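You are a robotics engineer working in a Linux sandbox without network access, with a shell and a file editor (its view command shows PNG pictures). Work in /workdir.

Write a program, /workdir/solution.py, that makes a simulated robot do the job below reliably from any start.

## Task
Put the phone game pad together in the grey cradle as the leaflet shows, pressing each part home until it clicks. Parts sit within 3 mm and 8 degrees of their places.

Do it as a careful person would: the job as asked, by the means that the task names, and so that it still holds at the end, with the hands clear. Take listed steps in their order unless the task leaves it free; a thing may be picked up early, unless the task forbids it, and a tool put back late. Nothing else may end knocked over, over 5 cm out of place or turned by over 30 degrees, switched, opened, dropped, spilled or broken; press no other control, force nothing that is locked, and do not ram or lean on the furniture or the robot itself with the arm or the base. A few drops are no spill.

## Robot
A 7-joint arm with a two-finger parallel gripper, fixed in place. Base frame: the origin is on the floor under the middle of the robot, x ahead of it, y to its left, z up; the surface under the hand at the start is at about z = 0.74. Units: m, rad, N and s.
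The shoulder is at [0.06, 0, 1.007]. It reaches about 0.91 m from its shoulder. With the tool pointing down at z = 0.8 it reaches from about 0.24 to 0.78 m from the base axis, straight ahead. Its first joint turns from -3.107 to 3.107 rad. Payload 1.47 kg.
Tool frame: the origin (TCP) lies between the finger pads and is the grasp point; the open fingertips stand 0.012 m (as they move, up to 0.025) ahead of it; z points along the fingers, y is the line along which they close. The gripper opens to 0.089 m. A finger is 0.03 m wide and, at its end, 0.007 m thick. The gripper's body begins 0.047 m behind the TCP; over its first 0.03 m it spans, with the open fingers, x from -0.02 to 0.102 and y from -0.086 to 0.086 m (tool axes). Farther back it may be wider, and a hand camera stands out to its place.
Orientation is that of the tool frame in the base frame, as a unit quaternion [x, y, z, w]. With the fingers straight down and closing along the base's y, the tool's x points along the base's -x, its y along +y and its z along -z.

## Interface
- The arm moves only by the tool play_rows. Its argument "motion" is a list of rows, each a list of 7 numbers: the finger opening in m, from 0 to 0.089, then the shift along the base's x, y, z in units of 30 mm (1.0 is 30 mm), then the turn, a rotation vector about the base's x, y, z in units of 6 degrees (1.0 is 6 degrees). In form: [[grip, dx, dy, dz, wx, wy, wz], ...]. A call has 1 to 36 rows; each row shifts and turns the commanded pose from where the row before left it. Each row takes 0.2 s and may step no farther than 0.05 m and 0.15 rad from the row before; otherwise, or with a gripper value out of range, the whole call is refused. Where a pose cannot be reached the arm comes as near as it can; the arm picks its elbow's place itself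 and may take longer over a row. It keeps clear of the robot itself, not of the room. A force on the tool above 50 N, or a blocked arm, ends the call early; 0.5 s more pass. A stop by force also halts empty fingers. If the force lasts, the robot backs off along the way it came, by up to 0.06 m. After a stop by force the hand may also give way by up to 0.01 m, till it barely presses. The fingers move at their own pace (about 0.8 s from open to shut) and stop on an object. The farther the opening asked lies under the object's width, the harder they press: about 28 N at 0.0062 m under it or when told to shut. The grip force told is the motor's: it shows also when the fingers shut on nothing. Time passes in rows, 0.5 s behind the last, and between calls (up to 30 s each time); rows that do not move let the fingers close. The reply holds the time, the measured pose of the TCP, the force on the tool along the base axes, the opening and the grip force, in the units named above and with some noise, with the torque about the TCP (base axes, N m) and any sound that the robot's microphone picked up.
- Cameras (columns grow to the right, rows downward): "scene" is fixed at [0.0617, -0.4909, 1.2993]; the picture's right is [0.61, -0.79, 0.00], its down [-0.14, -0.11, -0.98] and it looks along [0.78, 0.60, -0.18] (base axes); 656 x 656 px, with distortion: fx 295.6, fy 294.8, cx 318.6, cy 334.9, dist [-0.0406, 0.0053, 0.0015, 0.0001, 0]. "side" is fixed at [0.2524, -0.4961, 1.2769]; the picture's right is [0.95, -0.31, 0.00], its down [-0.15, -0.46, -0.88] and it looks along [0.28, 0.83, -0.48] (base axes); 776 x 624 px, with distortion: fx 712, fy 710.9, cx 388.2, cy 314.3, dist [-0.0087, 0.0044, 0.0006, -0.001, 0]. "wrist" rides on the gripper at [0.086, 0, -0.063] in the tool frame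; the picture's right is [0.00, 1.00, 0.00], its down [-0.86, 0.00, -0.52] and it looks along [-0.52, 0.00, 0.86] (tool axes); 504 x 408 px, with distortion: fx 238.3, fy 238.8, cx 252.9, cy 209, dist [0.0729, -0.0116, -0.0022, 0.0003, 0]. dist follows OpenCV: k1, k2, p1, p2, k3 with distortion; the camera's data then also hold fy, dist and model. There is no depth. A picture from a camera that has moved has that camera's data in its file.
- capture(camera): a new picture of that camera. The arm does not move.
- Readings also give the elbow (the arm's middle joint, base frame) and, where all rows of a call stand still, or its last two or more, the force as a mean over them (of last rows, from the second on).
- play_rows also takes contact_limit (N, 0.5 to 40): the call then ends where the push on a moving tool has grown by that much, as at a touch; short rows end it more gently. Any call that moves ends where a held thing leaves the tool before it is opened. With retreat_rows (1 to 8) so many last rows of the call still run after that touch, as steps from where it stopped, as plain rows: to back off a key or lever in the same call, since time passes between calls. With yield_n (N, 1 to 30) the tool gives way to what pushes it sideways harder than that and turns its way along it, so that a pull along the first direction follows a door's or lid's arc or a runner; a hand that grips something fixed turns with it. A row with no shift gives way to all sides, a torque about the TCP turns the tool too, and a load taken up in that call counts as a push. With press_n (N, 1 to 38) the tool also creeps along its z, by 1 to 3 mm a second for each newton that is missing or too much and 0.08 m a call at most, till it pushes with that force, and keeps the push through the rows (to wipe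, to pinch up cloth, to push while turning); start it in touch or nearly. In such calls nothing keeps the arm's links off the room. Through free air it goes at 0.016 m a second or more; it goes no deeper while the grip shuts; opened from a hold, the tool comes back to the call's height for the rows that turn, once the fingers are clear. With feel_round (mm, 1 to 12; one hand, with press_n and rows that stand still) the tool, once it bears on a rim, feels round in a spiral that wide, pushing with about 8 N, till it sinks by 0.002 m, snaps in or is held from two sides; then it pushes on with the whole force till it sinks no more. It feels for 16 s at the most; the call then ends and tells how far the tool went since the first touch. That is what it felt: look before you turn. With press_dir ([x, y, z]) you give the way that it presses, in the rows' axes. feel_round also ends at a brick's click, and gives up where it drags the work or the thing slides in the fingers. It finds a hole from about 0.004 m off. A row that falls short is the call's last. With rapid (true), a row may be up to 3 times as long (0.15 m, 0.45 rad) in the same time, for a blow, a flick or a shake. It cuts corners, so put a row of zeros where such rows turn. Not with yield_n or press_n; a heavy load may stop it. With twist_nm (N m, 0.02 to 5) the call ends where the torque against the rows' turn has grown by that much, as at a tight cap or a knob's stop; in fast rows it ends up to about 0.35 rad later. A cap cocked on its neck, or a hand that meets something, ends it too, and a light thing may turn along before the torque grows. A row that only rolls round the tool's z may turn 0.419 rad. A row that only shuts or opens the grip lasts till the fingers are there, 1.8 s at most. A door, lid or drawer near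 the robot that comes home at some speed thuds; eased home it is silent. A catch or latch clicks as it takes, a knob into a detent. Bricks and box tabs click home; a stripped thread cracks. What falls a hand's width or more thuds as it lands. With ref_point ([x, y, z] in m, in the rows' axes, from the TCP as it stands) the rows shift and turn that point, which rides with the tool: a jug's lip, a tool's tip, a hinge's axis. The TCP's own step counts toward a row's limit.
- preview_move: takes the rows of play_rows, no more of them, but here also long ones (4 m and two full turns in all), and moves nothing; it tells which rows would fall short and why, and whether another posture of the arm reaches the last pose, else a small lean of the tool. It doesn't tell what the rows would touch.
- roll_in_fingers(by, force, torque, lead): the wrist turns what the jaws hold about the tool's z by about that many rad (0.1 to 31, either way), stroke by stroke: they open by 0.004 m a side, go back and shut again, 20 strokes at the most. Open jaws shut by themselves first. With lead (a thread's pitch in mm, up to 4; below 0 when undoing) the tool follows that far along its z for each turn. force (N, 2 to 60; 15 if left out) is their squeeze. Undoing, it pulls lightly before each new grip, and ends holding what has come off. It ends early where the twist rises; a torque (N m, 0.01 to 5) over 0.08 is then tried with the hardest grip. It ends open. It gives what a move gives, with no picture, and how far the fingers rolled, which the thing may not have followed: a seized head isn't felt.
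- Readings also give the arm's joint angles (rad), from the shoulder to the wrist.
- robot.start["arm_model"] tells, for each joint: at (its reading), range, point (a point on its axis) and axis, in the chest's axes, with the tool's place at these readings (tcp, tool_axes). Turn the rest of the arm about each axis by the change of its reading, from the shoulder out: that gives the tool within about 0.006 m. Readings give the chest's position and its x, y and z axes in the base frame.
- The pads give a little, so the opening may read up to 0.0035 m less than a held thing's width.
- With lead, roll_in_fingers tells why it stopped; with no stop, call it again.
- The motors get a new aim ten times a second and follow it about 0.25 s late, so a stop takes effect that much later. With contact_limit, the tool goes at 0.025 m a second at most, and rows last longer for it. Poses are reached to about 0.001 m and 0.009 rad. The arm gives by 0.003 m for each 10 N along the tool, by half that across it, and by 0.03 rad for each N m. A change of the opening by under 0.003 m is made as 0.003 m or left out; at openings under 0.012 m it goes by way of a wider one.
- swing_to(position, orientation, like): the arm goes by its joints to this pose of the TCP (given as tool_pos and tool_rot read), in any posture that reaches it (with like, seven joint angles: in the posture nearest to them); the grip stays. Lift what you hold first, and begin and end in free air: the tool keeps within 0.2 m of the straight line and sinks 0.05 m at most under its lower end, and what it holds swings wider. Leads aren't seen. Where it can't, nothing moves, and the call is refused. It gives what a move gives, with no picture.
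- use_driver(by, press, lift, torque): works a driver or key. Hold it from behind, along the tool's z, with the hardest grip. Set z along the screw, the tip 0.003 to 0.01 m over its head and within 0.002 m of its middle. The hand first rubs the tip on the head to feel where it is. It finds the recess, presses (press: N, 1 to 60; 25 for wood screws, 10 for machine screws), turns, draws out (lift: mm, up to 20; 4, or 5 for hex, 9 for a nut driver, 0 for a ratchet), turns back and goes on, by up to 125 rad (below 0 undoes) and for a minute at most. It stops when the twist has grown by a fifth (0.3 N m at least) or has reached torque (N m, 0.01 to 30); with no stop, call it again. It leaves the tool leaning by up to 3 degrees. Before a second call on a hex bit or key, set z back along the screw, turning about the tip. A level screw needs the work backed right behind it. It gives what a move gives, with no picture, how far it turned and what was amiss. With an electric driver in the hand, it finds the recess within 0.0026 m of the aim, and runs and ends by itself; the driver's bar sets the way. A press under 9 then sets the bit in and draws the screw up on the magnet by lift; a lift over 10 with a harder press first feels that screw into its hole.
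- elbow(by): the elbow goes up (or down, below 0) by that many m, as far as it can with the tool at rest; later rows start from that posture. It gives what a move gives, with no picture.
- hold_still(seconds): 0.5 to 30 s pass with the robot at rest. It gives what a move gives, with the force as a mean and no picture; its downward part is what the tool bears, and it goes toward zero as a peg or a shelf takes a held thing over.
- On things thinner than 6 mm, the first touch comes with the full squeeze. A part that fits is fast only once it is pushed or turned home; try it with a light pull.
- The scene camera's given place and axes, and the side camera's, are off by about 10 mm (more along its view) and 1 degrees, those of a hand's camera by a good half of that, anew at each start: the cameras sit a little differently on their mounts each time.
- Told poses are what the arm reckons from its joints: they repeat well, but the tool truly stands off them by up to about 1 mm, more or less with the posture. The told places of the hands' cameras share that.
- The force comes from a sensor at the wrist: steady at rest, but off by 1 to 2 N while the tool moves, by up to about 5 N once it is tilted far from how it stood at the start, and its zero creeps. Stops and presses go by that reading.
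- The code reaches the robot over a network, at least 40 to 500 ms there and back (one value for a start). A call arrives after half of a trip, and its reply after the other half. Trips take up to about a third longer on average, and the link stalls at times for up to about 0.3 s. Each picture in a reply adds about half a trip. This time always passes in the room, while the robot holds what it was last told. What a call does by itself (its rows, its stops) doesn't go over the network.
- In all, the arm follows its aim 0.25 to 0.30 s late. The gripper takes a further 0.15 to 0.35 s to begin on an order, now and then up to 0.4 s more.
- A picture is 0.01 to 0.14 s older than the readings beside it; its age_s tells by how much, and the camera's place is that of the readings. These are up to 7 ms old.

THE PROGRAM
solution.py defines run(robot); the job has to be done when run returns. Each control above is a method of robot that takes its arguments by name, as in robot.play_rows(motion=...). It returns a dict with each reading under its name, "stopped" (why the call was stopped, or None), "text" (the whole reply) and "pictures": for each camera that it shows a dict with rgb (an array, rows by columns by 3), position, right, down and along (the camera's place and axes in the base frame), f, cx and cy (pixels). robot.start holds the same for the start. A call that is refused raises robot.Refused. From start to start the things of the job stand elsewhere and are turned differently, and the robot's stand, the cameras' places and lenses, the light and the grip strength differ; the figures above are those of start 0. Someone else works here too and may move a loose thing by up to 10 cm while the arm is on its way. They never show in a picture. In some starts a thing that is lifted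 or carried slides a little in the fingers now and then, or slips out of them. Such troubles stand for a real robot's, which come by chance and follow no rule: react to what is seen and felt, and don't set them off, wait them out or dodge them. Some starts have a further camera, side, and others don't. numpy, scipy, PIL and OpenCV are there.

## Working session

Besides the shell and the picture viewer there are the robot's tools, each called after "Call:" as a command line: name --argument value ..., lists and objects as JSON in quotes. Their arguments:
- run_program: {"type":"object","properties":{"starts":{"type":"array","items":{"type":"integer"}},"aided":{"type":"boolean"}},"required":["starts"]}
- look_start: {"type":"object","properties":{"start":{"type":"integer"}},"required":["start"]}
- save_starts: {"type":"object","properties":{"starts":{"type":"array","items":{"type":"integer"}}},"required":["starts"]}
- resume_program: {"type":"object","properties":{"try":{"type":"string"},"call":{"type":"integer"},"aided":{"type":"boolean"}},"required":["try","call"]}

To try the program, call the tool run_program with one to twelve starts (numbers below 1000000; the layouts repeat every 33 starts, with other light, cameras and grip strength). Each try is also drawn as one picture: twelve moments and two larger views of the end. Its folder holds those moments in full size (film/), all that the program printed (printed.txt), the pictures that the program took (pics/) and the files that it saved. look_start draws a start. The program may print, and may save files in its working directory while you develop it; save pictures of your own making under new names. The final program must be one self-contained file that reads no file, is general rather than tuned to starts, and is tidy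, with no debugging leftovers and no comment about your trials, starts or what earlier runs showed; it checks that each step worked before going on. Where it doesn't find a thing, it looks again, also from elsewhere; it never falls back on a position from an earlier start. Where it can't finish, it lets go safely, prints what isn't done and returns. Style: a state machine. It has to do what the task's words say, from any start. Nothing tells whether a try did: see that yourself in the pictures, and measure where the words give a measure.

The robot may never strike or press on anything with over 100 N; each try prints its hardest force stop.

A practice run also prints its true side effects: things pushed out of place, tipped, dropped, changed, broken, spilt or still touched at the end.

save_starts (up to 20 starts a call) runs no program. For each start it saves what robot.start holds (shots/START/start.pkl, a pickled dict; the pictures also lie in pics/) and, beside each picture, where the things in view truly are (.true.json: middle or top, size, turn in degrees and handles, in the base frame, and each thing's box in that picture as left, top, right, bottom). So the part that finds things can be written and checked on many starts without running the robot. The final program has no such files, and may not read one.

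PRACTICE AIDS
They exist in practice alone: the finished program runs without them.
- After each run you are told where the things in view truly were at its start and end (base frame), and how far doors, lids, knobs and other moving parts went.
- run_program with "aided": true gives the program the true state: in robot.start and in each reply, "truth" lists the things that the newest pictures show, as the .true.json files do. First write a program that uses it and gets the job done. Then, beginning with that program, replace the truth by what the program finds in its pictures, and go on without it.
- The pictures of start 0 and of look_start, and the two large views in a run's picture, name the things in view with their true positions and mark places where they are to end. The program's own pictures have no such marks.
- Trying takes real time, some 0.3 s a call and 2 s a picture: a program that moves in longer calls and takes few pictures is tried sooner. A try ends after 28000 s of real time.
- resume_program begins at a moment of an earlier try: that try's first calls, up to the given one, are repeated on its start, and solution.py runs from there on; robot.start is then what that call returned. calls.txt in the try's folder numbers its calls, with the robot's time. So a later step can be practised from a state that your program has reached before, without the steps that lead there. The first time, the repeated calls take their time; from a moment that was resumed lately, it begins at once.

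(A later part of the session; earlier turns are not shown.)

Call:
run_program --starts '[186812,868775,934088,565216,615561,474108,462473,468860,567090,234178,733748,351907]'

```text
start 186812: the program ran to its end; ended at 1070 s after 522 calls; force stops 0; side effects: none; picture: runs/033_start186812/film.png
truly, at the start (base frame, m): pad shell middle [0.27, -0.656, 0.754], turned 178.0 degrees; pouch cell middle [0.017, -0.547, 0.756], turned -170.0 degrees; rumble motor middle [0.278, -0.434, 0.745], turned 94.0 degrees; rumble motor middle [0.283, -0.377, 0.745], turned 177.0 degrees; pad circuit board middle [0.445, -0.655, 0.754], turned -177.0 degrees; stick module middle [0.037, -0.457, 0.752], turned 84.0 degrees; stick module middle [0.268, -0.317, 0.748], turned 111.0 degrees; pad cover middle [-0.012, -0.335, 0.749], turned 11.0 degrees; steering key middle [0.35, -0.435, 0.746], turned 51.0 degrees; red button middle [0.161, -0.347, 0.745], turned 19.0 degrees; orange button middle [0.401, -0.401, 0.746], turned -40.0 degrees; teal button middle [0.635, -0.563, 0.746], turned 25.0 degrees; purple button middle [0.193, -0.555, 0.746], turned -48.0 degrees; white button middle [0.629, -0.502, 0.746], turned 157.0 degrees; thumb cap middle [0.448, -0.374, 0.749], turned -46.0 degrees; thumb cap middle [0.236, -0.435, 0.749], turned 55.0 degrees
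truly, at the end (base frame, m): pad shell middle [0.27, -0.5, 0.762], turned 180.0 degrees; pouch cell middle [0.27, -0.5, 0.758], turned 0.0 degrees; rumble motor middle [0.217, -0.5, 0.76], turned 180.0 degrees; rumble motor middle [0.323, -0.5, 0.76], turned 0.0 degrees; pad circuit board middle [0.27, -0.5, 0.769], turned 179.0 degrees; stick module middle [0.291, -0.491, 0.777], turned -91.0 degrees; stick module middle [0.249, -0.49, 0.777], turned -91.0 degrees; pad cover middle [0.27, -0.5, 0.773], turned 180.0 degrees; steering key middle [0.324, -0.502, 0.784], turned 180.0 degrees; red button middle [0.27, -0.507, 0.783], turned 153.0 degrees; orange button middle [0.224, -0.514, 0.783], turned -55.0 degrees; teal button middle [0.204, -0.514, 0.783], turned -110.0 degrees; purple button middle [0.208, -0.492, 0.783], turned -138.0 degrees; white button middle [0.228, -0.492, 0.783], turned 22.0 degrees; thumb cap middle [0.291, -0.491, 0.788], turned -31.0 degrees; thumb cap middle [0.249, -0.49, 0.788], turned 145.0 degrees
The game pad is put together.

start 868775: the program ran to its end; ended at 981 s after 492 calls; force stops 0; side effects: none; picture: runs/033_start868775/film.png
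truly, at the start (base frame, m): pad shell middle [0.69, 0.073, 0.754], turned 81.0 degrees; pouch cell middle [0.578, -0.04, 0.756], turned -87.0 degrees; rumble motor middle [0.386, -0.112, 0.745], turned -17.0 degrees; rumble motor middle [0.386, 0.172, 0.745], turned -12.0 degrees; pad circuit board middle [0.716, 0.355, 0.754], turned -87.0 degrees; stick module middle [0.433, 0.078, 0.748], turned -153.0 degrees; stick module middle [0.576, -0.132, 0.749], turned -23.0 degrees; pad cover middle [0.733, -0.111, 0.753], turned -21.0 degrees; steering key middle [0.374, 0.394, 0.746], turned 159.0 degrees; red button middle [0.442, 0.239, 0.745], turned 162.0 degrees; orange button middle [0.43, 0.294, 0.746], turned -2.0 degrees; teal button middle [0.57, 0.5, 0.75], turned 18.0 degrees; purple button middle [0.532, 0.412, 0.75], turned 24.0 degrees; white button middle [0.402, 0.233, 0.746], turned 111.0 degrees; thumb cap middle [0.457, 0.37, 0.752], turned -128.0 degrees; thumb cap middle [0.391, 0.494, 0.749], turned -58.0 degrees
truly, at the end (base frame, m): pad shell middle [0.55, 0.22, 0.762], turned -90.0 degrees; pouch cell middle [0.55, 0.22, 0.758], turned -90.0 degrees; rumble motor middle [0.55, 0.273, 0.76], turned -90.0 degrees; rumble motor middle [0.55, 0.167, 0.76], turned 90.0 degrees; pad circuit board middle [0.55, 0.22, 0.769], turned -91.0 degrees; stick module middle [0.54, 0.199, 0.777], turned -90.0 degrees; stick module middle [0.541, 0.241, 0.777], turned 89.0 degrees; pad cover middle [0.55, 0.22, 0.773], turned -90.0 degrees; steering key middle [0.552, 0.274, 0.784], turned 180.0 degrees; red button middle [0.557, 0.22, 0.783], turned -153.0 degrees; orange button middle [0.564, 0.174, 0.783], turned 43.0 degrees; teal button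 middle [0.564, 0.154, 0.783], turned 33.0 degrees; purple button middle [0.542, 0.158, 0.783], turned 69.0 degrees; white button middle [0.542, 0.178, 0.783], turned -174.0 degrees; thumb cap middle [0.54, 0.199, 0.788], turned -114.0 degrees; thumb cap middle [0.541, 0.241, 0.788], turned -28.0 degrees
seat (stick module): it did not go in
The game pad is put together.

start 934088: the program ran to its end; ended at 1198 s after 556 calls; force stops 0; side effects: none; picture: runs/033_start934088/film.png
truly, at the start (base frame, m): pad shell middle [0.694, 0.146, 0.754], turned -92.0 degrees; pouch cell middle [0.59, -0.148, 0.756], turned -86.0 degrees; rumble motor middle [0.557, -0.031, 0.749], turned -163.0 degrees; rumble motor middle [0.452, 0.15, 0.745], turned -75.0 degrees; pad circuit board middle [0.694, 0.321, 0.754], turned -87.0 degrees; stick module middle [0.356, -0.009, 0.748], turned -28.0 degrees; stick module middle [0.589, -0.238, 0.749], turned -71.0 degrees; pad cover middle [0.709, -0.15, 0.753], turned 106.0 degrees; steering key middle [0.503, 0.24, 0.746], turned 123.0 degrees; red button middle [0.445, 0.031, 0.745], turned -45.0 degrees; orange button middle [0.44, 0.254, 0.746], turned -16.0 degrees; teal button middle [0.492, 0.354, 0.75], turned 163.0 degrees; purple button middle [0.436, 0.313, 0.746], turned -17.0 degrees; white button middle [0.387, 0.411, 0.746], turned 161.0 degrees; thumb cap middle [0.493, 0.387, 0.753], turned -90.0 degrees; thumb cap middle [0.561, 0.358, 0.753], turned -95.0 degrees
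truly, at the end (base frame, m): pad shell middle [0.55, 0.121, 0.762], turned -90.0 degrees; pouch cell middle [0.55, 0.121, 0.758], turned -90.0 degrees; rumble motor middle [0.55, 0.174, 0.76], turned 90.0 degrees; rumble motor middle [0.55, 0.068, 0.76], turned -91.0 degrees; pad circuit board middle [0.55, 0.121, 0.769], turned -91.0 degrees; stick module middle [0.541, 0.142, 0.777], turned 89.0 degrees; stick module middle [0.541, 0.1, 0.777], turned 179.0 degrees; pad cover middle [0.55, 0.121, 0.773], turned -91.0 degrees; steering key middle [0.552, 0.175, 0.784], turned 89.0 degrees; red button middle [0.557, 0.12, 0.783], turned -165.0 degrees; orange button middle [0.564, 0.074, 0.783], turned 164.0 degrees; teal button middle [0.563, 0.054, 0.783], turned 132.0 degrees; purple button middle [0.541, 0.059, 0.783], turned 103.0 degrees; white button middle [0.542, 0.079, 0.783], turned -95.0 degrees; thumb cap middle [0.541, 0.1, 0.788], turned -32.0 degrees; thumb cap middle [0.541, 0.142, 0.788], turned -52.0 degrees
pick (shell): it has moved
locate (shell): it is not where it was expected
The game pad is put together.

start 565216: the program ran to its end; ended at 1149 s after 555 calls; force stops 0; side effects: none; picture: runs/033_start565216/film.png
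truly, at the start (base frame, m): pad shell middle [0.699, 0.23, 0.754], turned -93.0 degrees; pouch cell middle [0.594, -0.06, 0.756], turned -85.0 degrees; rumble motor middle [0.413, 0.24, 0.745], turned -32.0 degrees; rumble motor middle [0.52, 0.058, 0.749], turned -169.0 degrees; pad circuit board middle [0.701, 0.405, 0.754], turned -88.0 degrees; stick module middle [0.479, 0.192, 0.748], turned 19.0 degrees; stick module middle [0.663, -0.116, 0.748], turned 42.0 degrees; pad cover middle [0.696, 0.042, 0.753], turned -89.0 degrees; steering key middle [0.347, 0.29, 0.746], turned 132.0 degrees; red button middle [0.399, 0.201, 0.745], turned -76.0 degrees; orange button middle [0.546, 0.587, 0.746], turned 42.0 degrees; teal button middle [0.535, 0.418, 0.75], turned -74.0 degrees; purple button middle [0.475, 0.612, 0.746], turned -138.0 degrees; white button middle [0.403, 0.13, 0.746], turned -121.0 degrees; thumb cap middle [0.721, 0.553, 0.749], turned -6.0 degrees; thumb cap middle [0.571, 0.376, 0.753], turned 124.0 degrees
truly, at the end (base frame, m): pad shell middle [0.55, 0.22, 0.762], turned -90.0 degrees; pouch cell middle [0.55, 0.22, 0.758], turned -90.0 degrees; rumble motor middle [0.55, 0.167, 0.76], turned 89.0 degrees; rumble motor middle [0.55, 0.273, 0.76], turned 90.0 degrees; pad circuit board middle [0.55, 0.22, 0.769], turned -90.0 degrees; stick module middle [0.541, 0.199, 0.777], turned 90.0 degrees; stick module middle [0.541, 0.241, 0.777], turned 0.0 degrees; pad cover middle [0.55, 0.22, 0.773], turned -90.0 degrees; steering key middle [0.552, 0.274, 0.784], turned -180.0 degrees; red button middle [0.557, 0.22, 0.783], turned 149.0 degrees; orange button middle [0.564, 0.174, 0.783], turned -93.0 degrees; teal button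 middle [0.564, 0.154, 0.783], turned -134.0 degrees; purple button middle [0.542, 0.158, 0.783], turned 87.0 degrees; white button middle [0.542, 0.178, 0.783], turned -46.0 degrees; thumb cap middle [0.541, 0.241, 0.788], turned -36.0 degrees; thumb cap middle [0.541, 0.199, 0.788], turned 63.0 degrees
The game pad is put together.

start 615561: the program ran to its end; ended at 1169 s after 551 calls; force stops 0; side effects: none; picture: runs/033_start615561/film.png
truly, at the start (base frame, m): pad shell middle [0.678, 0.206, 0.754], turned 162.0 degrees; pouch cell middle [0.59, -0.098, 0.756], turned -86.0 degrees; rumble motor middle [0.454, -0.127, 0.745], turned 44.0 degrees; rumble motor middle [0.486, 0.108, 0.745], turned -67.0 degrees; pad circuit board middle [0.701, 0.397, 0.754], turned -86.0 degrees; stick module middle [0.41, 0.066, 0.748], turned 154.0 degrees; stick module middle [0.44, -0.032, 0.748], turned -118.0 degrees; pad cover middle [0.704, 0.034, 0.753], turned -87.0 degrees; steering key middle [0.573, 0.548, 0.746], turned -11.0 degrees; red button middle [0.607, 0.111, 0.745], turned 175.0 degrees; orange button middle [0.359, 0.3, 0.746], turned 122.0 degrees; teal button middle [0.426, 0.32, 0.746], turned -169.0 degrees; purple button middle [0.566, 0.275, 0.746], turned -30.0 degrees; white button middle [0.627, 0.391, 0.75], turned -15.0 degrees; thumb cap middle [0.487, 0.229, 0.749], turned 12.0 degrees; thumb cap middle [0.39, 0.465, 0.749], turned -89.0 degrees
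truly, at the end (base frame, m): pad shell middle [0.55, 0.17, 0.762], turned -90.0 degrees; pouch cell middle [0.55, 0.17, 0.758], turned 90.0 degrees; rumble motor middle [0.55, 0.223, 0.76], turned -90.0 degrees; rumble motor middle [0.55, 0.117, 0.76], turned 90.0 degrees; pad circuit board middle [0.55, 0.17, 0.769], turned -90.0 degrees; stick module middle [0.541, 0.191, 0.777], turned -90.0 degrees; stick module middle [0.541, 0.149, 0.777], turned -91.0 degrees; pad cover middle [0.55, 0.17, 0.773], turned -90.0 degrees; steering key middle [0.552, 0.224, 0.784], turned 180.0 degrees; red button middle [0.557, 0.17, 0.783], turned 84.0 degrees; orange button middle [0.564, 0.124, 0.783], turned -29.0 degrees; teal button middle [0.564, 0.104, 0.783], turned 55.0 degrees; purple button middle [0.542, 0.108, 0.783], turned 149.0 degrees; white button middle [0.542, 0.128, 0.783], turned -61.0 degrees; thumb cap middle [0.541, 0.149, 0.788], turned 101.0 degrees; thumb cap middle [0.541, 0.191, 0.788], turned 151.0 degrees
locate (stick module): it is not where it was expected
The game pad is put together.

start 474108: the program ran to its end; ended at 1429 s after 585 calls; force stops 0; side effects: none; picture: runs/033_start474108/film.png
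truly, at the start (base frame, m): pad shell middle [0.679, 0.043, 0.754], turned -87.0 degrees; pouch cell middle [0.586, -0.17, 0.756], turned -88.0 degrees; rumble motor middle [0.415, 0.115, 0.745], turned 177.0 degrees; rumble motor middle [0.485, -0.06, 0.748], turned 77.0 degrees; pad circuit board middle [0.708, 0.23, 0.754], turned -89.0 degrees; stick module middle [0.463, 0.204, 0.748], turned 148.0 degrees; stick module middle [0.54, 0.008, 0.748], turned 106.0 degrees; pad cover middle [0.701, -0.186, 0.753], turned 67.0 degrees; steering key middle [0.348, 0.201, 0.746], turned -128.0 degrees; red button middle [0.37, -0.068, 0.745], turned 140.0 degrees; orange button middle [0.604, 0.131, 0.746], turned -107.0 degrees; teal button middle [0.532, 0.341, 0.75], turned -127.0 degrees; purple button middle [0.629, 0.457, 0.746], turned -144.0 degrees; white button middle [0.464, 0.51, 0.746], turned -140.0 degrees; thumb cap middle [0.458, 0.128, 0.749], turned 63.0 degrees; thumb cap middle [0.582, 0.285, 0.753], turned 35.0 degrees
truly, at the end (base frame, m): pad shell middle [0.55, 0.121, 0.762], turned -90.0 degrees; pouch cell middle [0.55, 0.121, 0.758], turned 90.0 degrees; rumble motor middle [0.55, 0.173, 0.759], turned 90.0 degrees; rumble motor middle [0.55, 0.068, 0.76], turned 90.0 degrees; pad circuit board middle [0.55, 0.121, 0.769], turned -90.0 degrees; stick module middle [0.541, 0.142, 0.777], turned -179.0 degrees; stick module middle [0.541, 0.1, 0.777], turned 91.0 degrees; pad cover middle [0.55, 0.121, 0.773], turned -90.0 degrees; steering key middle [0.552, 0.175, 0.784], turned -90.0 degrees; red button middle [0.557, 0.121, 0.783], turned -99.0 degrees; orange button middle [0.564, 0.075, 0.783], turned 164.0 degrees; teal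 button middle [0.565, 0.055, 0.783], turned -156.0 degrees; purple button middle [0.543, 0.059, 0.783], turned 81.0 degrees; white button middle [0.542, 0.079, 0.783], turned 145.0 degrees; thumb cap middle [0.541, 0.1, 0.788], turned 113.0 degrees; thumb cap middle [0.541, 0.142, 0.788], turned 20.0 degrees
pick (motor): the fingers did not close on it
locate (white button): it is not where it was expected
The game pad is put together.

start 462473: the program ran to its end; ended at 1064 s after 489 calls; force stops 1, the hardest at 50 N; side effects: none; picture: runs/033_start462473/film.png
truly, at the start (base frame, m): pad shell middle [0.707, 0.237, 0.754], turned -92.0 degrees; pouch cell middle [0.59, -0.048, 0.756], turned -86.0 degrees; rumble motor middle [0.559, 0.087, 0.749], turned -65.0 degrees; rumble motor middle [0.508, -0.008, 0.749], turned 8.0 degrees; pad circuit board middle [0.707, 0.412, 0.754], turned -87.0 degrees; stick module middle [0.672, -0.108, 0.748], turned -169.0 degrees; stick module middle [0.393, 0.166, 0.748], turned -35.0 degrees; pad cover middle [0.707, 0.049, 0.753], turned -88.0 degrees; steering key middle [0.338, 0.434, 0.746], turned -46.0 degrees; red button middle [0.557, -0.127, 0.745], turned 126.0 degrees; orange button middle [0.467, 0.328, 0.746], turned -84.0 degrees; teal button middle [0.404, 0.424, 0.746], turned 81.0 degrees; purple button middle [0.591, 0.488, 0.75], turned -46.0 degrees; white button middle [0.548, 0.358, 0.75], turned 173.0 degrees; thumb cap middle [0.557, 0.447, 0.753], turned 168.0 degrees; thumb cap middle [0.365, 0.354, 0.749], turned -87.0 degrees
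truly, at the end (base frame, m): pad shell middle [0.55, 0.22, 0.762], turned -90.0 degrees; pouch cell middle [0.55, 0.22, 0.758], turned -90.0 degrees; rumble motor middle [0.55, 0.167, 0.76], turned 90.0 degrees; rumble motor middle [0.55, 0.273, 0.76], turned -90.0 degrees; pad circuit board middle [0.55, 0.22, 0.769], turned -90.0 degrees; stick module middle [0.541, 0.199, 0.777], turned 180.0 degrees; stick module middle [0.541, 0.241, 0.777], turned 89.0 degrees; pad cover middle [0.55, 0.22, 0.773], turned -90.0 degrees; steering key middle [0.552, 0.274, 0.784], turned 180.0 degrees; red button middle [0.557, 0.22, 0.783], turned -99.0 degrees; orange button middle [0.563, 0.174, 0.783], turned -9.0 degrees; teal button middle [0.563, 0.154, 0.783], turned 126.0 degrees; purple button middle [0.541, 0.158, 0.783], turned 179.0 degrees; white button middle [0.541, 0.178, 0.783], turned 157.0 degrees; thumb cap middle [0.541, 0.241, 0.788], turned -27.0 degrees; thumb cap middle [0.541, 0.199, 0.788], turned 2.0 degrees
The game pad is put together.

start 468860: the program ran to its end; ended at 1247 s after 565 calls; force stops 0; side effects: none; picture: runs/033_start468860/film.png
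truly, at the start (base frame, m): pad shell middle [0.685, 0.061, 0.754], turned -158.0 degrees; pouch cell middle [0.59, -0.248, 0.756], turned -86.0 degrees; rumble motor middle [0.35, -0.166, 0.745], turned 156.0 degrees; rumble motor middle [0.423, -0.264, 0.745], turned 140.0 degrees; pad circuit board middle [0.7, 0.205, 0.754], turned -87.0 degrees; stick module middle [0.363, -0.096, 0.748], turned 107.0 degrees; stick module middle [0.58, -0.164, 0.752], turned 130.0 degrees; pad cover middle [0.712, -0.101, 0.753], turned -77.0 degrees; steering key middle [0.455, 0.04, 0.746], turned -123.0 degrees; red button middle [0.647, -0.343, 0.745], turned 130.0 degrees; orange button middle [0.654, 0.363, 0.746], turned -165.0 degrees; teal button middle [0.335, 0.252, 0.746], turned -119.0 degrees; purple button middle [0.696, 0.348, 0.746], turned 109.0 degrees; white button middle [0.451, 0.121, 0.746], turned -71.0 degrees; thumb cap middle [0.595, 0.256, 0.753], turned -97.0 degrees; thumb cap middle [0.443, 0.215, 0.749], turned -81.0 degrees
truly, at the end (base frame, m): pad shell middle [0.55, 0.02, 0.762], turned -90.0 degrees; pouch cell middle [0.55, 0.02, 0.758], turned 90.0 degrees; rumble motor middle [0.55, -0.033, 0.76], turned -90.0 degrees; rumble motor middle [0.55, 0.073, 0.76], turned 90.0 degrees; pad circuit board middle [0.55, 0.02, 0.769], turned -90.0 degrees; stick module middle [0.541, -0.001, 0.777], turned -90.0 degrees; stick module middle [0.541, 0.041, 0.777], turned 180.0 degrees; pad cover middle [0.55, 0.02, 0.773], turned -90.0 degrees; steering key middle [0.552, 0.074, 0.784], turned -90.0 degrees; red button middle [0.557, 0.02, 0.783], turned 160.0 degrees; orange button middle [0.564, -0.026, 0.783], turned -91.0 degrees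; teal button middle [0.564, -0.046, 0.783], turned -30.0 degrees; purple button middle [0.542, -0.042, 0.783], turned -11.0 degrees; white button middle [0.542, -0.022, 0.783], turned -101.0 degrees; thumb cap middle [0.541, 0.041, 0.788], turned -37.0 degrees; thumb cap middle [0.541, -0.001, 0.788], turned -6.0 degrees
locate (motor): it is not where it was expected
The game pad is put together.

start 567090: the program ran to its end; ended at 1169 s after 557 calls; force stops 0; side effects: none; picture: runs/033_start567090/film.png
truly, at the start (base frame, m): pad shell middle [0.724, -0.054, 0.754], turned 80.0 degrees; pouch cell middle [0.64, -0.298, 0.756], turned -86.0 degrees; rumble motor middle [0.613, -0.405, 0.745], turned -48.0 degrees; rumble motor middle [0.398, -0.252, 0.745], turned -61.0 degrees; pad circuit board middle [0.762, 0.109, 0.754], turned -90.0 degrees; stick module middle [0.598, 0.157, 0.752], turned -121.0 degrees; stick module middle [0.381, -0.122, 0.748], turned 156.0 degrees; pad cover middle [0.746, -0.254, 0.753], turned -91.0 degrees; steering key middle [0.564, 0.258, 0.75], turned -111.0 degrees; red button middle [0.448, -0.252, 0.745], turned -171.0 degrees; orange button middle [0.743, 0.293, 0.746], turned 66.0 degrees; teal button middle [0.425, 0.175, 0.746], turned -161.0 degrees; purple button middle [0.462, 0.184, 0.746], turned 47.0 degrees; white button middle [0.546, -0.032, 0.746], turned -171.0 degrees; thumb cap middle [0.548, 0.109, 0.753], turned 123.0 degrees; thumb cap middle [0.652, 0.36, 0.749], turned -26.0 degrees
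truly, at the end (base frame, m): pad shell middle [0.6, -0.029, 0.762], turned -90.0 degrees; pouch cell middle [0.6, -0.029, 0.758], turned 90.0 degrees; rumble motor middle [0.6, 0.024, 0.76], turned -90.0 degrees; rumble motor middle [0.6, -0.082, 0.76], turned 90.0 degrees; pad circuit board middle [0.6, -0.029, 0.769], turned -90.0 degrees; stick module middle [0.591, -0.05, 0.777], turned 90.0 degrees; stick module middle [0.591, -0.008, 0.777], turned 180.0 degrees; pad cover middle [0.6, -0.029, 0.773], turned -90.0 degrees; steering key middle [0.602, 0.025, 0.784], turned 91.0 degrees; red button middle [0.607, -0.029, 0.783], turned 69.0 degrees; orange button middle [0.614, -0.075, 0.783], turned 127.0 degrees; teal button middle [0.614, -0.095, 0.783], turned 155.0 degrees; purple button middle [0.592, -0.091, 0.783], turned -132.0 degrees; white button middle [0.592, -0.071, 0.783], turned 99.0 degrees; thumb cap middle [0.591, -0.05, 0.788], turned 107.0 degrees; thumb cap middle [0.591, -0.008, 0.788], turned -131.0 degrees
pick (red button): it has moved
locate (red button): it is not where it was expected
pick (white button): it has moved
pick (white button): it has moved
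The game pad is put together.

start 234178: the program ran to its end; ended at 1342 s after 642 calls; force stops 0; side effects: none; picture: runs/033_start234178/film.png
truly, at the start (base frame, m): pad shell middle [0.676, 0.163, 0.754], turned 29.0 degrees; pouch cell middle [0.59, -0.148, 0.756], turned -86.0 degrees; rumble motor middle [0.362, -0.045, 0.745], turned -86.0 degrees; rumble motor middle [0.56, -0.228, 0.745], turned 112.0 degrees; pad circuit board middle [0.7, 0.305, 0.754], turned -87.0 degrees; stick module middle [0.422, -0.28, 0.748], turned 110.0 degrees; stick module middle [0.42, -0.115, 0.748], turned 21.0 degrees; pad cover middle [0.419, 0.126, 0.749], turned 87.0 degrees; steering key middle [0.483, 0.315, 0.746], turned 103.0 degrees; red button middle [0.544, -0.052, 0.749], turned -179.0 degrees; orange button middle [0.455, 0.261, 0.746], turned 165.0 degrees; teal button middle [0.489, 0.155, 0.746], turned -146.0 degrees; purple button middle [0.476, 0.216, 0.746], turned -170.0 degrees; white button middle [0.409, 0.486, 0.746], turned 112.0 degrees; thumb cap middle [0.661, 0.45, 0.749], turned -98.0 degrees; thumb cap middle [0.408, 0.421, 0.749], turned -88.0 degrees
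truly, at the end (base frame, m): pad shell middle [0.55, 0.12, 0.762], turned -90.0 degrees; pouch cell middle [0.55, 0.12, 0.758], turned -90.0 degrees; rumble motor middle [0.55, 0.173, 0.76], turned -90.0 degrees; rumble motor middle [0.55, 0.067, 0.76], turned -91.0 degrees; pad circuit board middle [0.55, 0.12, 0.769], turned -90.0 degrees; stick module middle [0.541, 0.141, 0.777], turned 90.0 degrees; stick module middle [0.541, 0.099, 0.777], turned -1.0 degrees; pad cover middle [0.55, 0.12, 0.773], turned -90.0 degrees; steering key middle [0.552, 0.174, 0.784], turned 90.0 degrees; red button middle [0.557, 0.12, 0.783], turned 137.0 degrees; orange button middle [0.564, 0.074, 0.783], turned 60.0 degrees; teal button middle [0.564, 0.054, 0.783], turned -56.0 degrees; purple button middle [0.542, 0.058, 0.783], turned -95.0 degrees; white button middle [0.54, 0.078, 0.783], turned 66.0 degrees; thumb cap middle [0.541, 0.099, 0.788], turned 142.0 degrees; thumb cap middle [0.541, 0.141, 0.788], turned 77.0 degrees
carry (white button): stopped in row 9: the held thing left the tool; the commanded pose is now the measured one
The white button went home without a click, so it is tried the other way up.
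The game pad is put together.

start 733748: the program ran to its end; ended at 1466 s after 627 calls; force stops 0; side effects: none; picture: runs/033_start733748/film.png
truly, at the start (base frame, m): pad shell middle [0.7, 0.244, 0.754], turned -92.0 degrees; pouch cell middle [0.568, 0.01, 0.756], turned -80.0 degrees; rumble motor middle [0.563, 0.094, 0.749], turned 67.0 degrees; rumble motor middle [0.465, 0.129, 0.749], turned 45.0 degrees; pad circuit board middle [0.7, 0.419, 0.754], turned -87.0 degrees; stick module middle [0.446, 0.269, 0.748], turned -38.0 degrees; stick module middle [0.612, 0.184, 0.748], turned 80.0 degrees; pad cover middle [0.691, -0.023, 0.753], turned 79.0 degrees; steering key middle [0.33, 0.364, 0.746], turned -151.0 degrees; red button middle [0.551, -0.083, 0.745], turned -3.0 degrees; orange button middle [0.464, 0.66, 0.746], turned 43.0 degrees; teal button middle [0.516, 0.411, 0.745], turned 7.0 degrees; purple button middle [0.484, 0.257, 0.746], turned 92.0 degrees; white button middle [0.549, 0.389, 0.746], turned -46.0 degrees; thumb cap middle [0.487, 0.312, 0.749], turned -90.0 degrees; thumb cap middle [0.446, 0.384, 0.749], turned -53.0 degrees
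truly, at the end (base frame, m): pad shell middle [0.55, 0.27, 0.762], turned -90.0 degrees; pouch cell middle [0.55, 0.27, 0.758], turned 90.0 degrees; rumble motor middle [0.55, 0.323, 0.76], turned -90.0 degrees; rumble motor middle [0.55, 0.217, 0.76], turned 90.0 degrees; pad circuit board middle [0.55, 0.27, 0.769], turned -91.0 degrees; stick module middle [0.541, 0.249, 0.777], turned -1.0 degrees; stick module middle [0.541, 0.291, 0.777], turned 180.0 degrees; pad cover middle [0.55, 0.27, 0.773], turned -90.0 degrees; steering key middle [0.552, 0.324, 0.784], turned -90.0 degrees; red button middle [0.557, 0.27, 0.783], turned 118.0 degrees; orange button middle [0.564, 0.224, 0.783], turned -92.0 degrees; teal button middle [0.564, 0.204, 0.783], turned 159.0 degrees; purple button middle [0.542, 0.208, 0.783], turned -177.0 degrees; white button middle [0.542, 0.228, 0.783], turned 43.0 degrees; thumb cap middle [0.541, 0.249, 0.788], turned 0.0 degrees; thumb cap middle [0.541, 0.291, 0.788], turned 7.0 degrees
locate (motor): it is not where it was expected
The game pad is put together.

start 351907: the program ran to its end; ended at 1414 s after 612 calls; force stops 0; side effects: none; picture: runs/033_start351907/film.png
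truly, at the start (base frame, m): pad shell middle [0.711, 0.192, 0.754], turned 100.0 degrees; pouch cell middle [0.626, -0.082, 0.756], turned -84.0 degrees; rumble motor middle [0.631, -0.006, 0.749], turned -47.0 degrees; rumble motor middle [0.431, 0.136, 0.745], turned 99.0 degrees; pad circuit board middle [0.757, 0.368, 0.754], turned -88.0 degrees; stick module middle [0.507, 0.16, 0.748], turned -173.0 degrees; stick module middle [0.424, 0.188, 0.748], turned -10.0 degrees; pad cover middle [0.742, -0.048, 0.753], turned 69.0 degrees; steering key middle [0.522, 0.518, 0.746], turned -17.0 degrees; red button middle [0.592, 0.0, 0.749], turned -119.0 degrees; orange button middle [0.567, 0.467, 0.75], turned -12.0 degrees; teal button middle [0.507, 0.36, 0.746], turned -47.0 degrees; purple button middle [0.527, 0.114, 0.746], turned -55.0 degrees; white button middle [0.485, 0.513, 0.746], turned -160.0 degrees; thumb cap middle [0.413, 0.386, 0.749], turned -60.0 degrees; thumb cap middle [0.596, 0.305, 0.753], turned 121.0 degrees
truly, at the end (base frame, m): pad shell middle [0.6, 0.171, 0.762], turned -90.0 degrees; pouch cell middle [0.6, 0.171, 0.758], turned -90.0 degrees; rumble motor middle [0.6, 0.224, 0.76], turned -89.0 degrees; rumble motor middle [0.6, 0.118, 0.76], turned 90.0 degrees; pad circuit board middle [0.6, 0.171, 0.769], turned -90.0 degrees; stick module middle [0.591, 0.15, 0.777], turned -90.0 degrees; stick module middle [0.591, 0.192, 0.777], turned 0.0 degrees; pad cover middle [0.6, 0.171, 0.773], turned -90.0 degrees; steering key middle [0.602, 0.225, 0.784], turned 0.0 degrees; red button middle [0.607, 0.171, 0.783], turned -74.0 degrees; orange button middle [0.614, 0.125, 0.783], turned -104.0 degrees; teal button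 middle [0.614, 0.105, 0.783], turned -16.0 degrees; purple button middle [0.592, 0.108, 0.783], turned 35.0 degrees; white button middle [0.592, 0.128, 0.783], turned -145.0 degrees; thumb cap middle [0.591, 0.15, 0.788], turned -75.0 degrees; thumb cap middle [0.591, 0.192, 0.788], turned 168.0 degrees
locate (orange button): it is not where it was expected
The game pad is put together.
```

```bash
cd /workdir; python - <<'EOF'
import cv2,glob,numpy as np
ims=[]
for d in sorted(glob.glob('runs/033_*')):
    im=cv2.imread(d+'/film.png')[600:1000,713:1207].copy(); cv2.putText(im,d[-6:],(5,390),0,0.7,(255,255,255),2); ims.append(im)
cv2.imwrite('v/a.png',np.vstack([np.hstack(ims[i:i+4]) for i in (0,4,8)]))
EOF
ls runs/033_start462473 runs/033_start462473/film | head -30; grep -n -i "stop\|force" runs/033_start462473/calls.txt | head; head -5 runs/033_start462473/calls.txt; cat src/e_arm.py
```

```text
runs/033_start462473:
calls.txt
film
film.png
pics
printed.txt
solution.py

runs/033_start462473/film:
00_0s.png
01_38s.png
02_63s.png
03_110s.png
04_192s.png
05_257s.png
06_364s.png
07_453s.png
08_629s.png
09_862s.png
10_957s.png
11_1064s.png
1 0.2 s capture
2 9.0 s play_rows
3 12.6 s play_rows
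4 16.2 s play_rows
5 16.4 s capture


# ---------------------------------------------------------------- the arm

POINTING_DOWN = turn(y=np.pi)
CAMERA_IN_TOOL = shift(0.0863, 0, -0.0637) @ turn(y=-0.5433) @ turn(z=np.pi / 2)


def hand_down(yaw, lean=0.0):
    """The tool pointing down with its camera looking along `yaw`, leaning that way by `lean`."""
    return turn(z=yaw) @ turn(y=-lean) @ POINTING_DOWN


class Setback(Exception):
    """Something did not go as planned."""


class Kinematics:
    """The arm's model, for many postures at a time."""

    def __init__(self, start):
        model = start["arm_model"]
        chest = pose(start["chest position"], np.array(start["chest axes"]).T)
        self.rest, self.limits = np.array(model["at"]), np.array(model["range"])
        self.points = apply(chest, model["point"])
        self.axes = unit(np.array(model["axis"]) @ chest[:3, :3].T)
        self.crosses = [np.cross(np.eye(3), axis) for axis in self.axes]
        axes = Rotation.from_matrix(np.array(model["tool_axes"]).T).as_matrix()
        self.tool = chest @ pose(model["tcp"], axes)
        self.shoulder = self.points[1]

    def forward(self, joints):
        """Tool poses, and a point and the direction of each joint's axis."""
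        T = np.tile(np.eye(4), (len(joints), 1, 1))
        points, axes = [], []
        for angle, point, axis, K in zip((joints - self.rest).T, self.points, self.axes, self.crosses):
            points.append(T[:, :3, :3] @ point + T[:, :3, 3])
            axes.append(T[:, :3, :3] @ axis)
            link = np.tile(np.eye(4), (len(joints), 1, 1))
            link[:, :3, :3] += np.sin(angle)[:, None, None] * K + (1 - np.cos(angle))[:, None, None] * (K @ K)
            link[:, :3, 3] = point - link[:, :3, :3] @ point
            T = T @ link
        return T @ self.tool, np.stack(points, 1), np.stack(axes, 1)

    def postures(self, targets):
        """Elbow-up joint angles for each tool pose and how awkward they are, inf if they fall short."""
        wrists = np.array([[0, 1.2, 0], [0, -0.5, 0], [1.4, 0.6, -1.4], [-1.4, 0.6, 1.4]])
        count = len(targets)
        targets = np.repeat(np.array(targets), len(wrists), 0)
        flanges = targets[:, :3, 3] - 0.25 * targets[:, :3, 2] - self.shoulder
        joints = np.c_[np.tile([0, 0.5, 0, 1.8], (len(targets), 1)), np.tile(wrists, (count, 1))]
        joints[:, 0] = np.arctan2(flanges[:, 1], flanges[:, 0])
        joints[:, 6] += np.pi + joints[:, 0] - np.arctan2(-targets[:, 0, 1], targets[:, 1, 1])
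        lowest, highest = self.limits[:6, 0] + 0.08, self.limits[:6, 1] - 0.08
        lowest[3:], highest[4] = (0.65, -1.8, -0.8), 1.8
        for _ in range(40):
            tools, points, axes = self.forward(joints)
            turns = Rotation.from_matrix(targets[:, :3, :3] @ tools[:, :3, :3].transpose(0, 2, 1))
            error = np.c_[targets[:, :3, 3] - tools[:, :3, 3], 0.3 * turns.as_rotvec()]
            Jt = np.concatenate([np.cross(axes, tools[:, None, :3, 3] - points), 0.3 * axes], 2)
            J = Jt.transpose(0, 2, 1)
            upright = -0.3 * joints[..., None] * (np.arange(7) == 2)[:, None]
            gain = np.linalg.solve(J @ Jt + 2e-5 * np.eye(6), error[..., None] - J @ upright)
            change = (upright + Jt @ gain)[..., 0]
            joints += change * 0.3 / np.maximum(np.abs(change).max(1, keepdims=True), 0.3)
            joints[:, :6] = np.clip(joints[:, :6], lowest, highest)
        joints[:, 6] = wrap(joints[:, 6])
        reached = (np.linalg.norm(error, axis=1) < 0.5 * MM) & (np.abs(joints[:, 2]) < 0.8) \
            & (np.abs(joints[:, 6]) < self.limits[6, 1] - 0.12) & (points[:, 5, 2] > BENCH_HEIGHT + 0.1)
        twist, elbow, roll, wrist = np.abs(joints[:, 2:6]).T
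        strains = 2 * twist + 0.2 * roll + 4 * np.maximum(0, elbow - 2.55) + np.maximum(0, 0.4 - wrist)
        strains[~reached] = np.inf
        best = strains.reshape(count, -1).argmin(1) + len(wrists) * np.arange(count)
        return joints[best], strains[best]

    def strains(self, targets):
        """How awkward the poses are, inf if not reached with some to spare; like ones are solved once."""
        targets = np.array(targets).reshape(-1, 4, 4)
        targets[:, :3, 3] += 0.008 * unit(targets[:, :3, 3] - self.shoulder)
        near = np.linalg.norm(targets[:, :3, 3] - 0.27 * targets[:, :3, 2] - self.shoulder, axis=1) < 0.8
        strains = np.full(len(targets), np.inf)
        if near.any():
            _, first, alike = np.unique(np.round(targets[near, :3].reshape(-1, 12) * 100), axis=0,
                                        return_index=True, return_inverse=True)
            strains[near] = self.postures(targets[near][first])[1][alike.ravel()]
        return strains


class Arm:
    """The robot's controls in terms of poses.

    `tool` is the measured pose. Rows count from the commanded one, which is not told: `aim` is
    its estimate, a running mean over the last `landings` in free air.
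    """

    def __init__(self, robot):
        self.robot = robot
        self.reading = robot.start
        self.kinematics = Kinematics(robot.start)
        self.aim, self.landings = self.tool, 1
        self.grip = WIDEST
        self.mount = np.eye(4)
        self.sounds = []

    @property
    def tool(self):
        return pose(self.reading["tool_pos"], Rotation.from_quat(self.reading["tool_rot"]).as_matrix())

    @property
    def joints(self):
        return np.array(self.reading["joint angles"])

    @property
    def opening(self):
        return self.reading["opening"]

    def note(self, reading):
        self.reading = self.listen(reading)
        return reading["stopped"]

    def listen(self, reply):
        self.sounds += [reply["heard"]] if reply.get("heard") else []
        return reply

    def row(self, offset=np.zeros(3), rotation=np.zeros(3)):
        return [float(v) for v in (self.grip, *offset / 0.03, *rotation / (6 * DEG))]

    def move(self, *targets, stride=0.045, rest=0, **options):
        """Goes through the poses in straight lines and tells why it was stopped, if it was."""
        rows = []
        for target in targets:
            offset, rotation = target[:3, 3] - self.aim[:3, 3], rotation_between(self.aim, target)
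            count = int(max(np.linalg.norm(offset) / stride, np.linalg.norm(rotation) / 0.145)) + 1
            rows += [self.row(offset / count, rotation / count)] * count
            self.aim = target
        stopped = self.note(self.robot.play_rows(motion=rows + [self.row()] * rest, **options))
        self.land(stopped or distance(self.aim, self.tool) > 1.8 * MM)
        return stopped

    def land(self, astray):
        """Draws the aim toward the measured pose, all the way if the motion did not end as told."""
        self.landings = 1 if astray else min(self.landings + 1, 5)
        error = np.r_[self.tool[:3, 3] - self.aim[:3, 3], rotation_between(self.aim, self.tool)] / self.landings
        self.aim = pose(self.aim[:3, 3] + error[:3], (turn(*error[3:]) @ self.aim)[:3, :3])

    def go(self, *targets, **options):
        """A move that nothing is expected to stop."""
        if self.move(*targets, **options):
            raise Setback(self.reading["stopped"])

    def is_at(self, target, slack=1):
        return distance(self.tool, target) < 3 * MM * slack \
            and np.linalg.norm(rotation_between(self.tool, target)) < 0.03 * slack

    def raise_elbow(self):
        """Brings the elbow back up, from where it has drifted to the side."""
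        if abs(self.joints[2]) > 0.6:
            self.note(self.robot.elbow(by=0.3))
            self.land(astray=True)

    def press(self, force, rows=5, **options):
        self.note(self.robot.play_rows(motion=[self.row()] * rows, press_n=force,
                                       press_dir=[0, 0, -1], **options))
        self.land(astray=True)

    def ease(self):
        """Takes the load off after a press, so that the hand does not spring when it comes free."""
        self.press(2, rows=7, yield_n=1)

        self.grip = float(np.clip(opening, 0, WIDEST))
        self.note(self.robot.play_rows(motion=[self.row()]))

    def look(self):
        """A picture of the hand camera, placed by the tool's reading and the calibrated mount."""
        view = View(self.listen(self.robot.capture(camera="wrist"))["pictures"]["wrist"])
        view.tool = pose(self.tool[:3, 3], view.pose[:3, :3] @ CAMERA_IN_TOOL[:3, :3].T)
        view.pose = view.tool @ CAMERA_IN_TOOL @ self.mount
        view.covers = [(fingers(self.opening), view.tool)]
        return view
```

View /workdir/v/a.png

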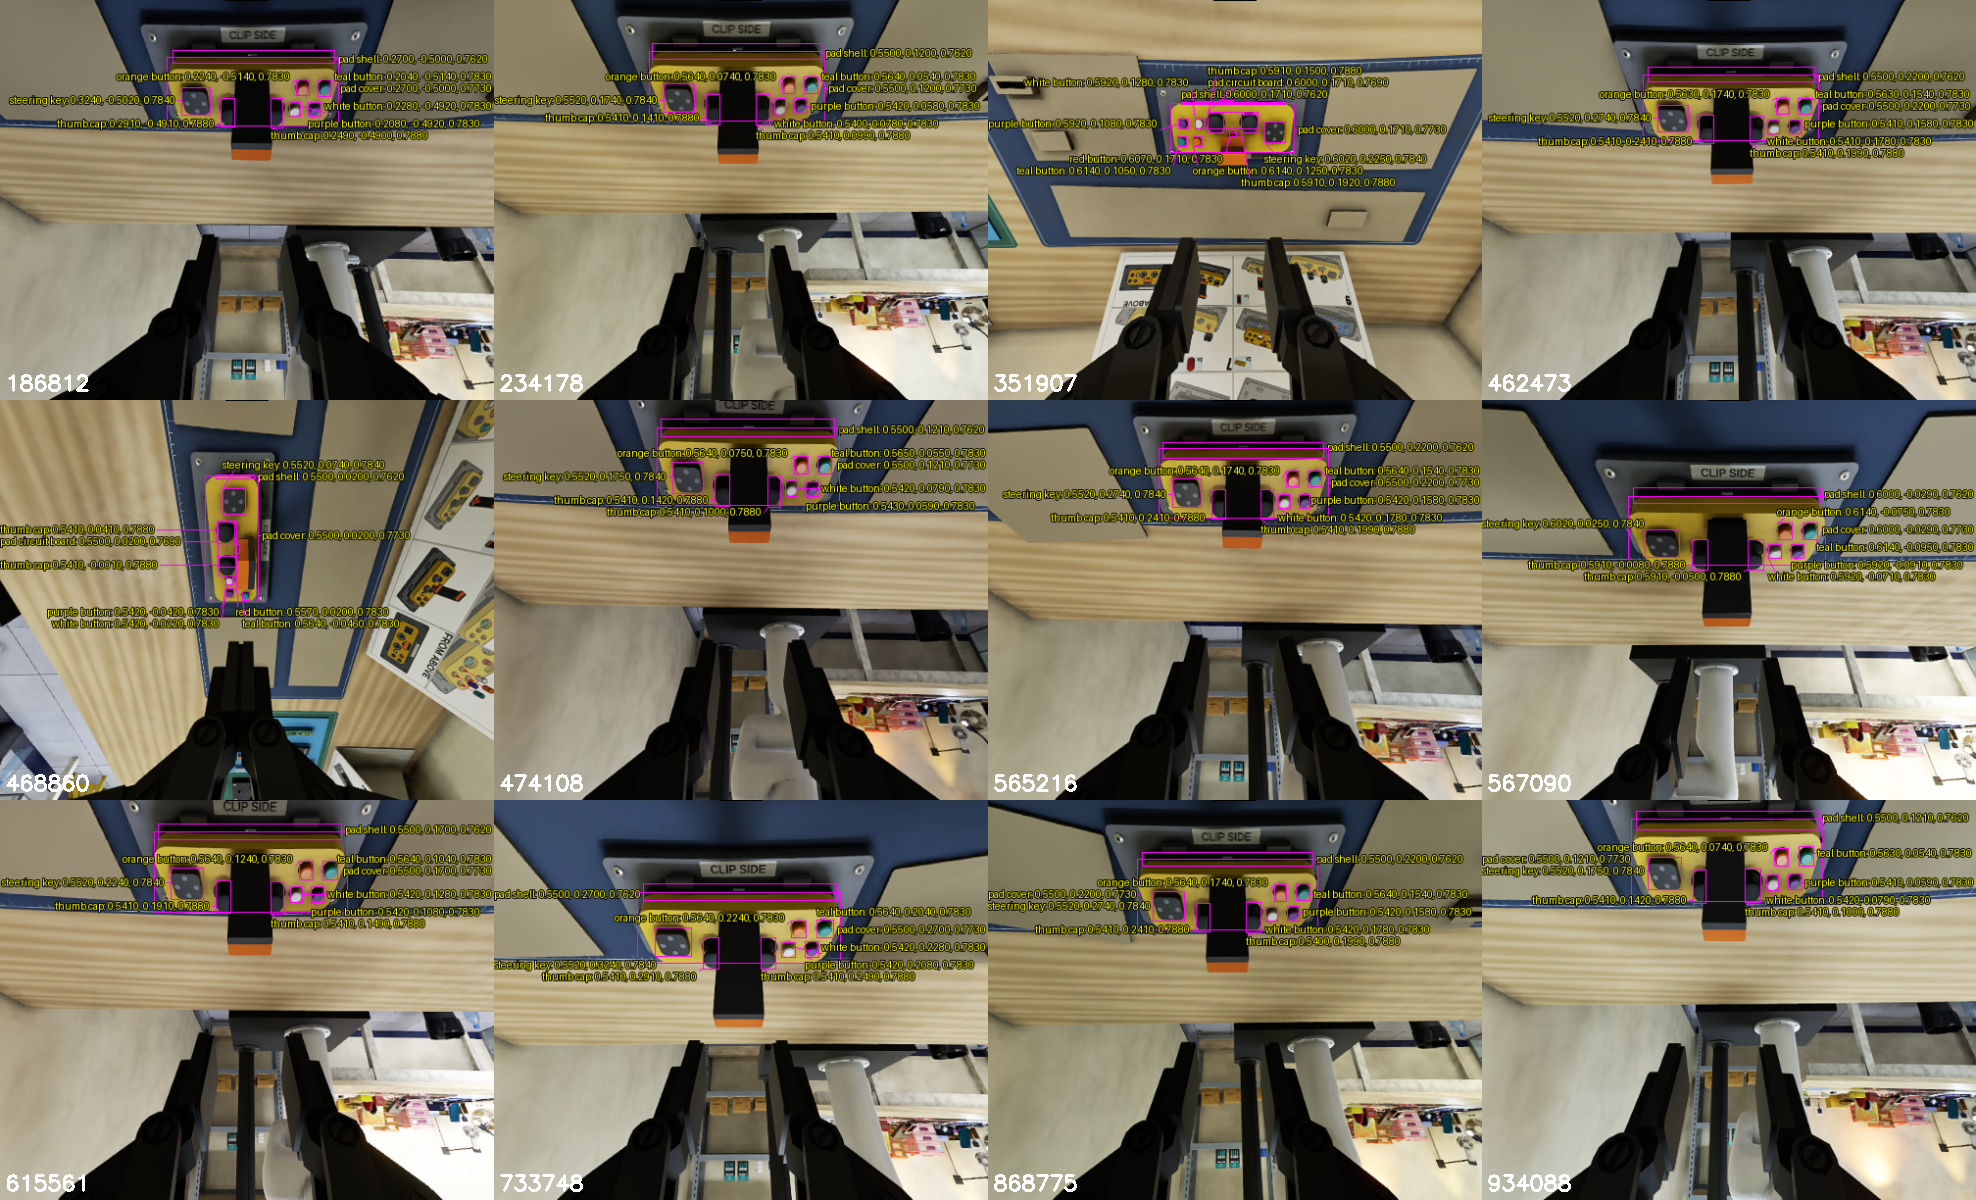

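```bash
cd /workdir; python - <<'EOF'
L=[l.split() for l in open('runs/033_start462473/calls.txt')]
t=0;out=[]
for n,tt,_,name,*r in L:
    d=float(tt)-t;t=float(tt)
    out.append(f'\n[{n} t{t:.0f}] cap' if name=='capture' else f'{d:.1f}' if name=='play_rows' else f'{name}:{d:.1f}')
s=' '.join(out).split('\n')
print('\n'.join(x for x in s if len(x.split())>9 ))
EOF
ls runs/033_start462473/pics | head -5; ls runs/033_start462473/pics | wc -l; for d in runs/03[0-3]_*; do grep -l "force on the tool" $d/printed.txt; done 2>/dev/null; grep -h "50 N\|over 50\|above 50" runs/0[23]*/trace.txt | cut -c1-200 | head
```

```text
[5 t16] cap 5.0 2.3 2.2 3.2 1.8 2.2 1.0 4.0 2.4 
[76 t204] cap 1.4 3.2 1.7 2.3 1.5 1.0 2.5 
[93 t258] cap 1.5 1.5 1.6 1.6 2.7 2.6 1.1 
[101 t270] cap 1.3 2.9 1.8 1.8 1.8 2.0 2.2 1.6 1.0 3.4 
[119 t306] cap 3.6 2.2 3.2 1.8 1.8 1.8 2.2 1.2 4.0 
[135 t348] cap 1.5 1.5 1.6 1.4 3.5 3.2 1.1 
[143 t362] cap 1.3 3.4 1.7 1.8 1.8 2.2 1.5 1.8 3.8 
[166 t409] cap 1.4 3.0 1.8 2.2 1.6 1.0 3.1 
[177 t430] cap 5.4 2.0 3.1 1.8 1.8 1.8 2.2 1.1 4.0 
[198 t478] cap 1.4 2.7 1.7 2.2 1.5 1.0 3.5 
[211 t506] cap 5.3 2.8 2.8 2.0 3.7 1.8 1.8 1.8 2.2 0.9 4.8 
[235 t561] cap 1.3 3.2 1.8 1.8 1.8 1.8 2.1 1.6 1.1 5.6 
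[256 t605] cap 1.3 3.1 1.8 1.8 1.8 1.9 2.2 1.5 1.1 4.0 
[278 t650] cap 1.4 2.9 1.8 1.8 1.8 1.8 2.1 1.6 1.1 4.1 
[300 t693] cap 1.3 3.3 1.8 1.8 2.2 1.7 1.1 3.6 
[324 t743] cap 1.3 3.2 1.8 1.8 1.8 2.2 1.5 1.0 3.1 
[345 t781] cap 1.3 3.3 1.8 1.8 2.2 2.1 1.0 3.6 
[365 t819] cap 1.2 3.0 1.8 1.8 2.2 1.4 1.0 3.4 1.2 
[386 t857] cap 1.3 3.2 1.8 1.9 2.2 1.4 0.9 3.9 
[401 t890] cap 1.7 1.5 1.6 1.4 3.2 elbow:1.2 3.1 elbow:1.4 1.2 
[411 t906] cap 1.4 3.1 1.8 1.7 2.2 1.8 0.9 4.5 
[432 t951] cap 1.3 2.9 1.7 1.8 1.9 2.2 1.5 1.0 3.7 
[447 t980] cap 1.8 1.5 1.8 1.6 2.4 2.5 1.2 
[455 t994] cap 1.4 3.1 1.7 1.8 1.8 2.2 1.4 1.0 3.9 
[480 t1048] cap 1.4 3.4 1.8 1.7 1.8 2.2 1.6 1.3 1.2
000_scene.json
000_scene.png
000_side.json
000_side.png
000_wrist.json
202
```

```bash
cd /workdir; cat runs/0[12]*/trace.txt runs/031*/trace.txt 2>/dev/null | grep -o "stopped[^;]*\|halted[^;]*\|blocked[^;]*" | sed 's/[0-9.]\+/N/g' | cut -c1-60 | sort | uniq -c | sort -rn | head; python - <<'EOF'
L=[l.split() for l in open('runs/033_start462473/calls.txt')]
t=0;out=[]
for n,tt,_,name,*r in L:
    d=float(tt)-t;t=float(tt)
    out.append(f'\n[{n} t{t:.0f}] cap' if name=='capture' else f'{d:.1f}' if name=='play_rows' else f'{name}:{d:.1f}')
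s=' '.join(out).split('\n')
print('\n'.join(x for x in s if 6<len(x.split())<=9 ))
EOF
```

```text
   2092 stopped in row N: lim was asked
     84 stopped in row N: the held thing left the tool
     31 stopped in row N: it sank and bears again, or is held from t
      3 stopped in row N: the force on the tool passed its limit at 
      1 stopped in row N: the force on the tool changed by as much a
[50 t123] cap elbow:1.8 2.0 elbow:1.4 1.2 
[69 t193] cap 1.9 1.6 1.7 2.2 2.3 1.2 
[112 t291] cap 4.4 3.6 elbow:1.2 3.6 elbow:1.4 1.2 
[159 t398] cap 1.7 1.5 2.6 1.4 2.8 1.2 
[192 t469] cap 1.8 1.5 1.6 1.9 2.8 
[206 t493] cap 4.5 3.6 3.6 1.2 
[228 t548] cap 1.7 1.6 1.6 1.6 2.9 2.8 
[250 t595] cap 1.7 1.6 1.5 1.6 3.2 
[271 t640] cap 1.7 1.5 1.7 2.1 2.4 1.2 
[293 t680] cap 1.7 1.5 1.8 1.4 3.1 2.9 
[311 t714] cap 7.1 3.0 3.0 elbow:1.5 1.2 
[317 t730] cap 1.8 1.5 1.6 1.3 3.1 3.0 
[339 t771] cap 1.7 1.5 1.8 1.4 3.5 
[359 t809] cap 1.7 1.6 1.7 1.4 3.0 
[380 t848] cap 1.7 1.5 1.8 1.6 2.4 
[425 t937] cap 1.6 1.5 1.5 1.6 3.5 3.4 
[468 t1018] cap 10.9 2.8 elbow:1.4 1.2 
[473 t1034] cap 1.8 1.5 1.6 1.3 3.7 3.4 
```

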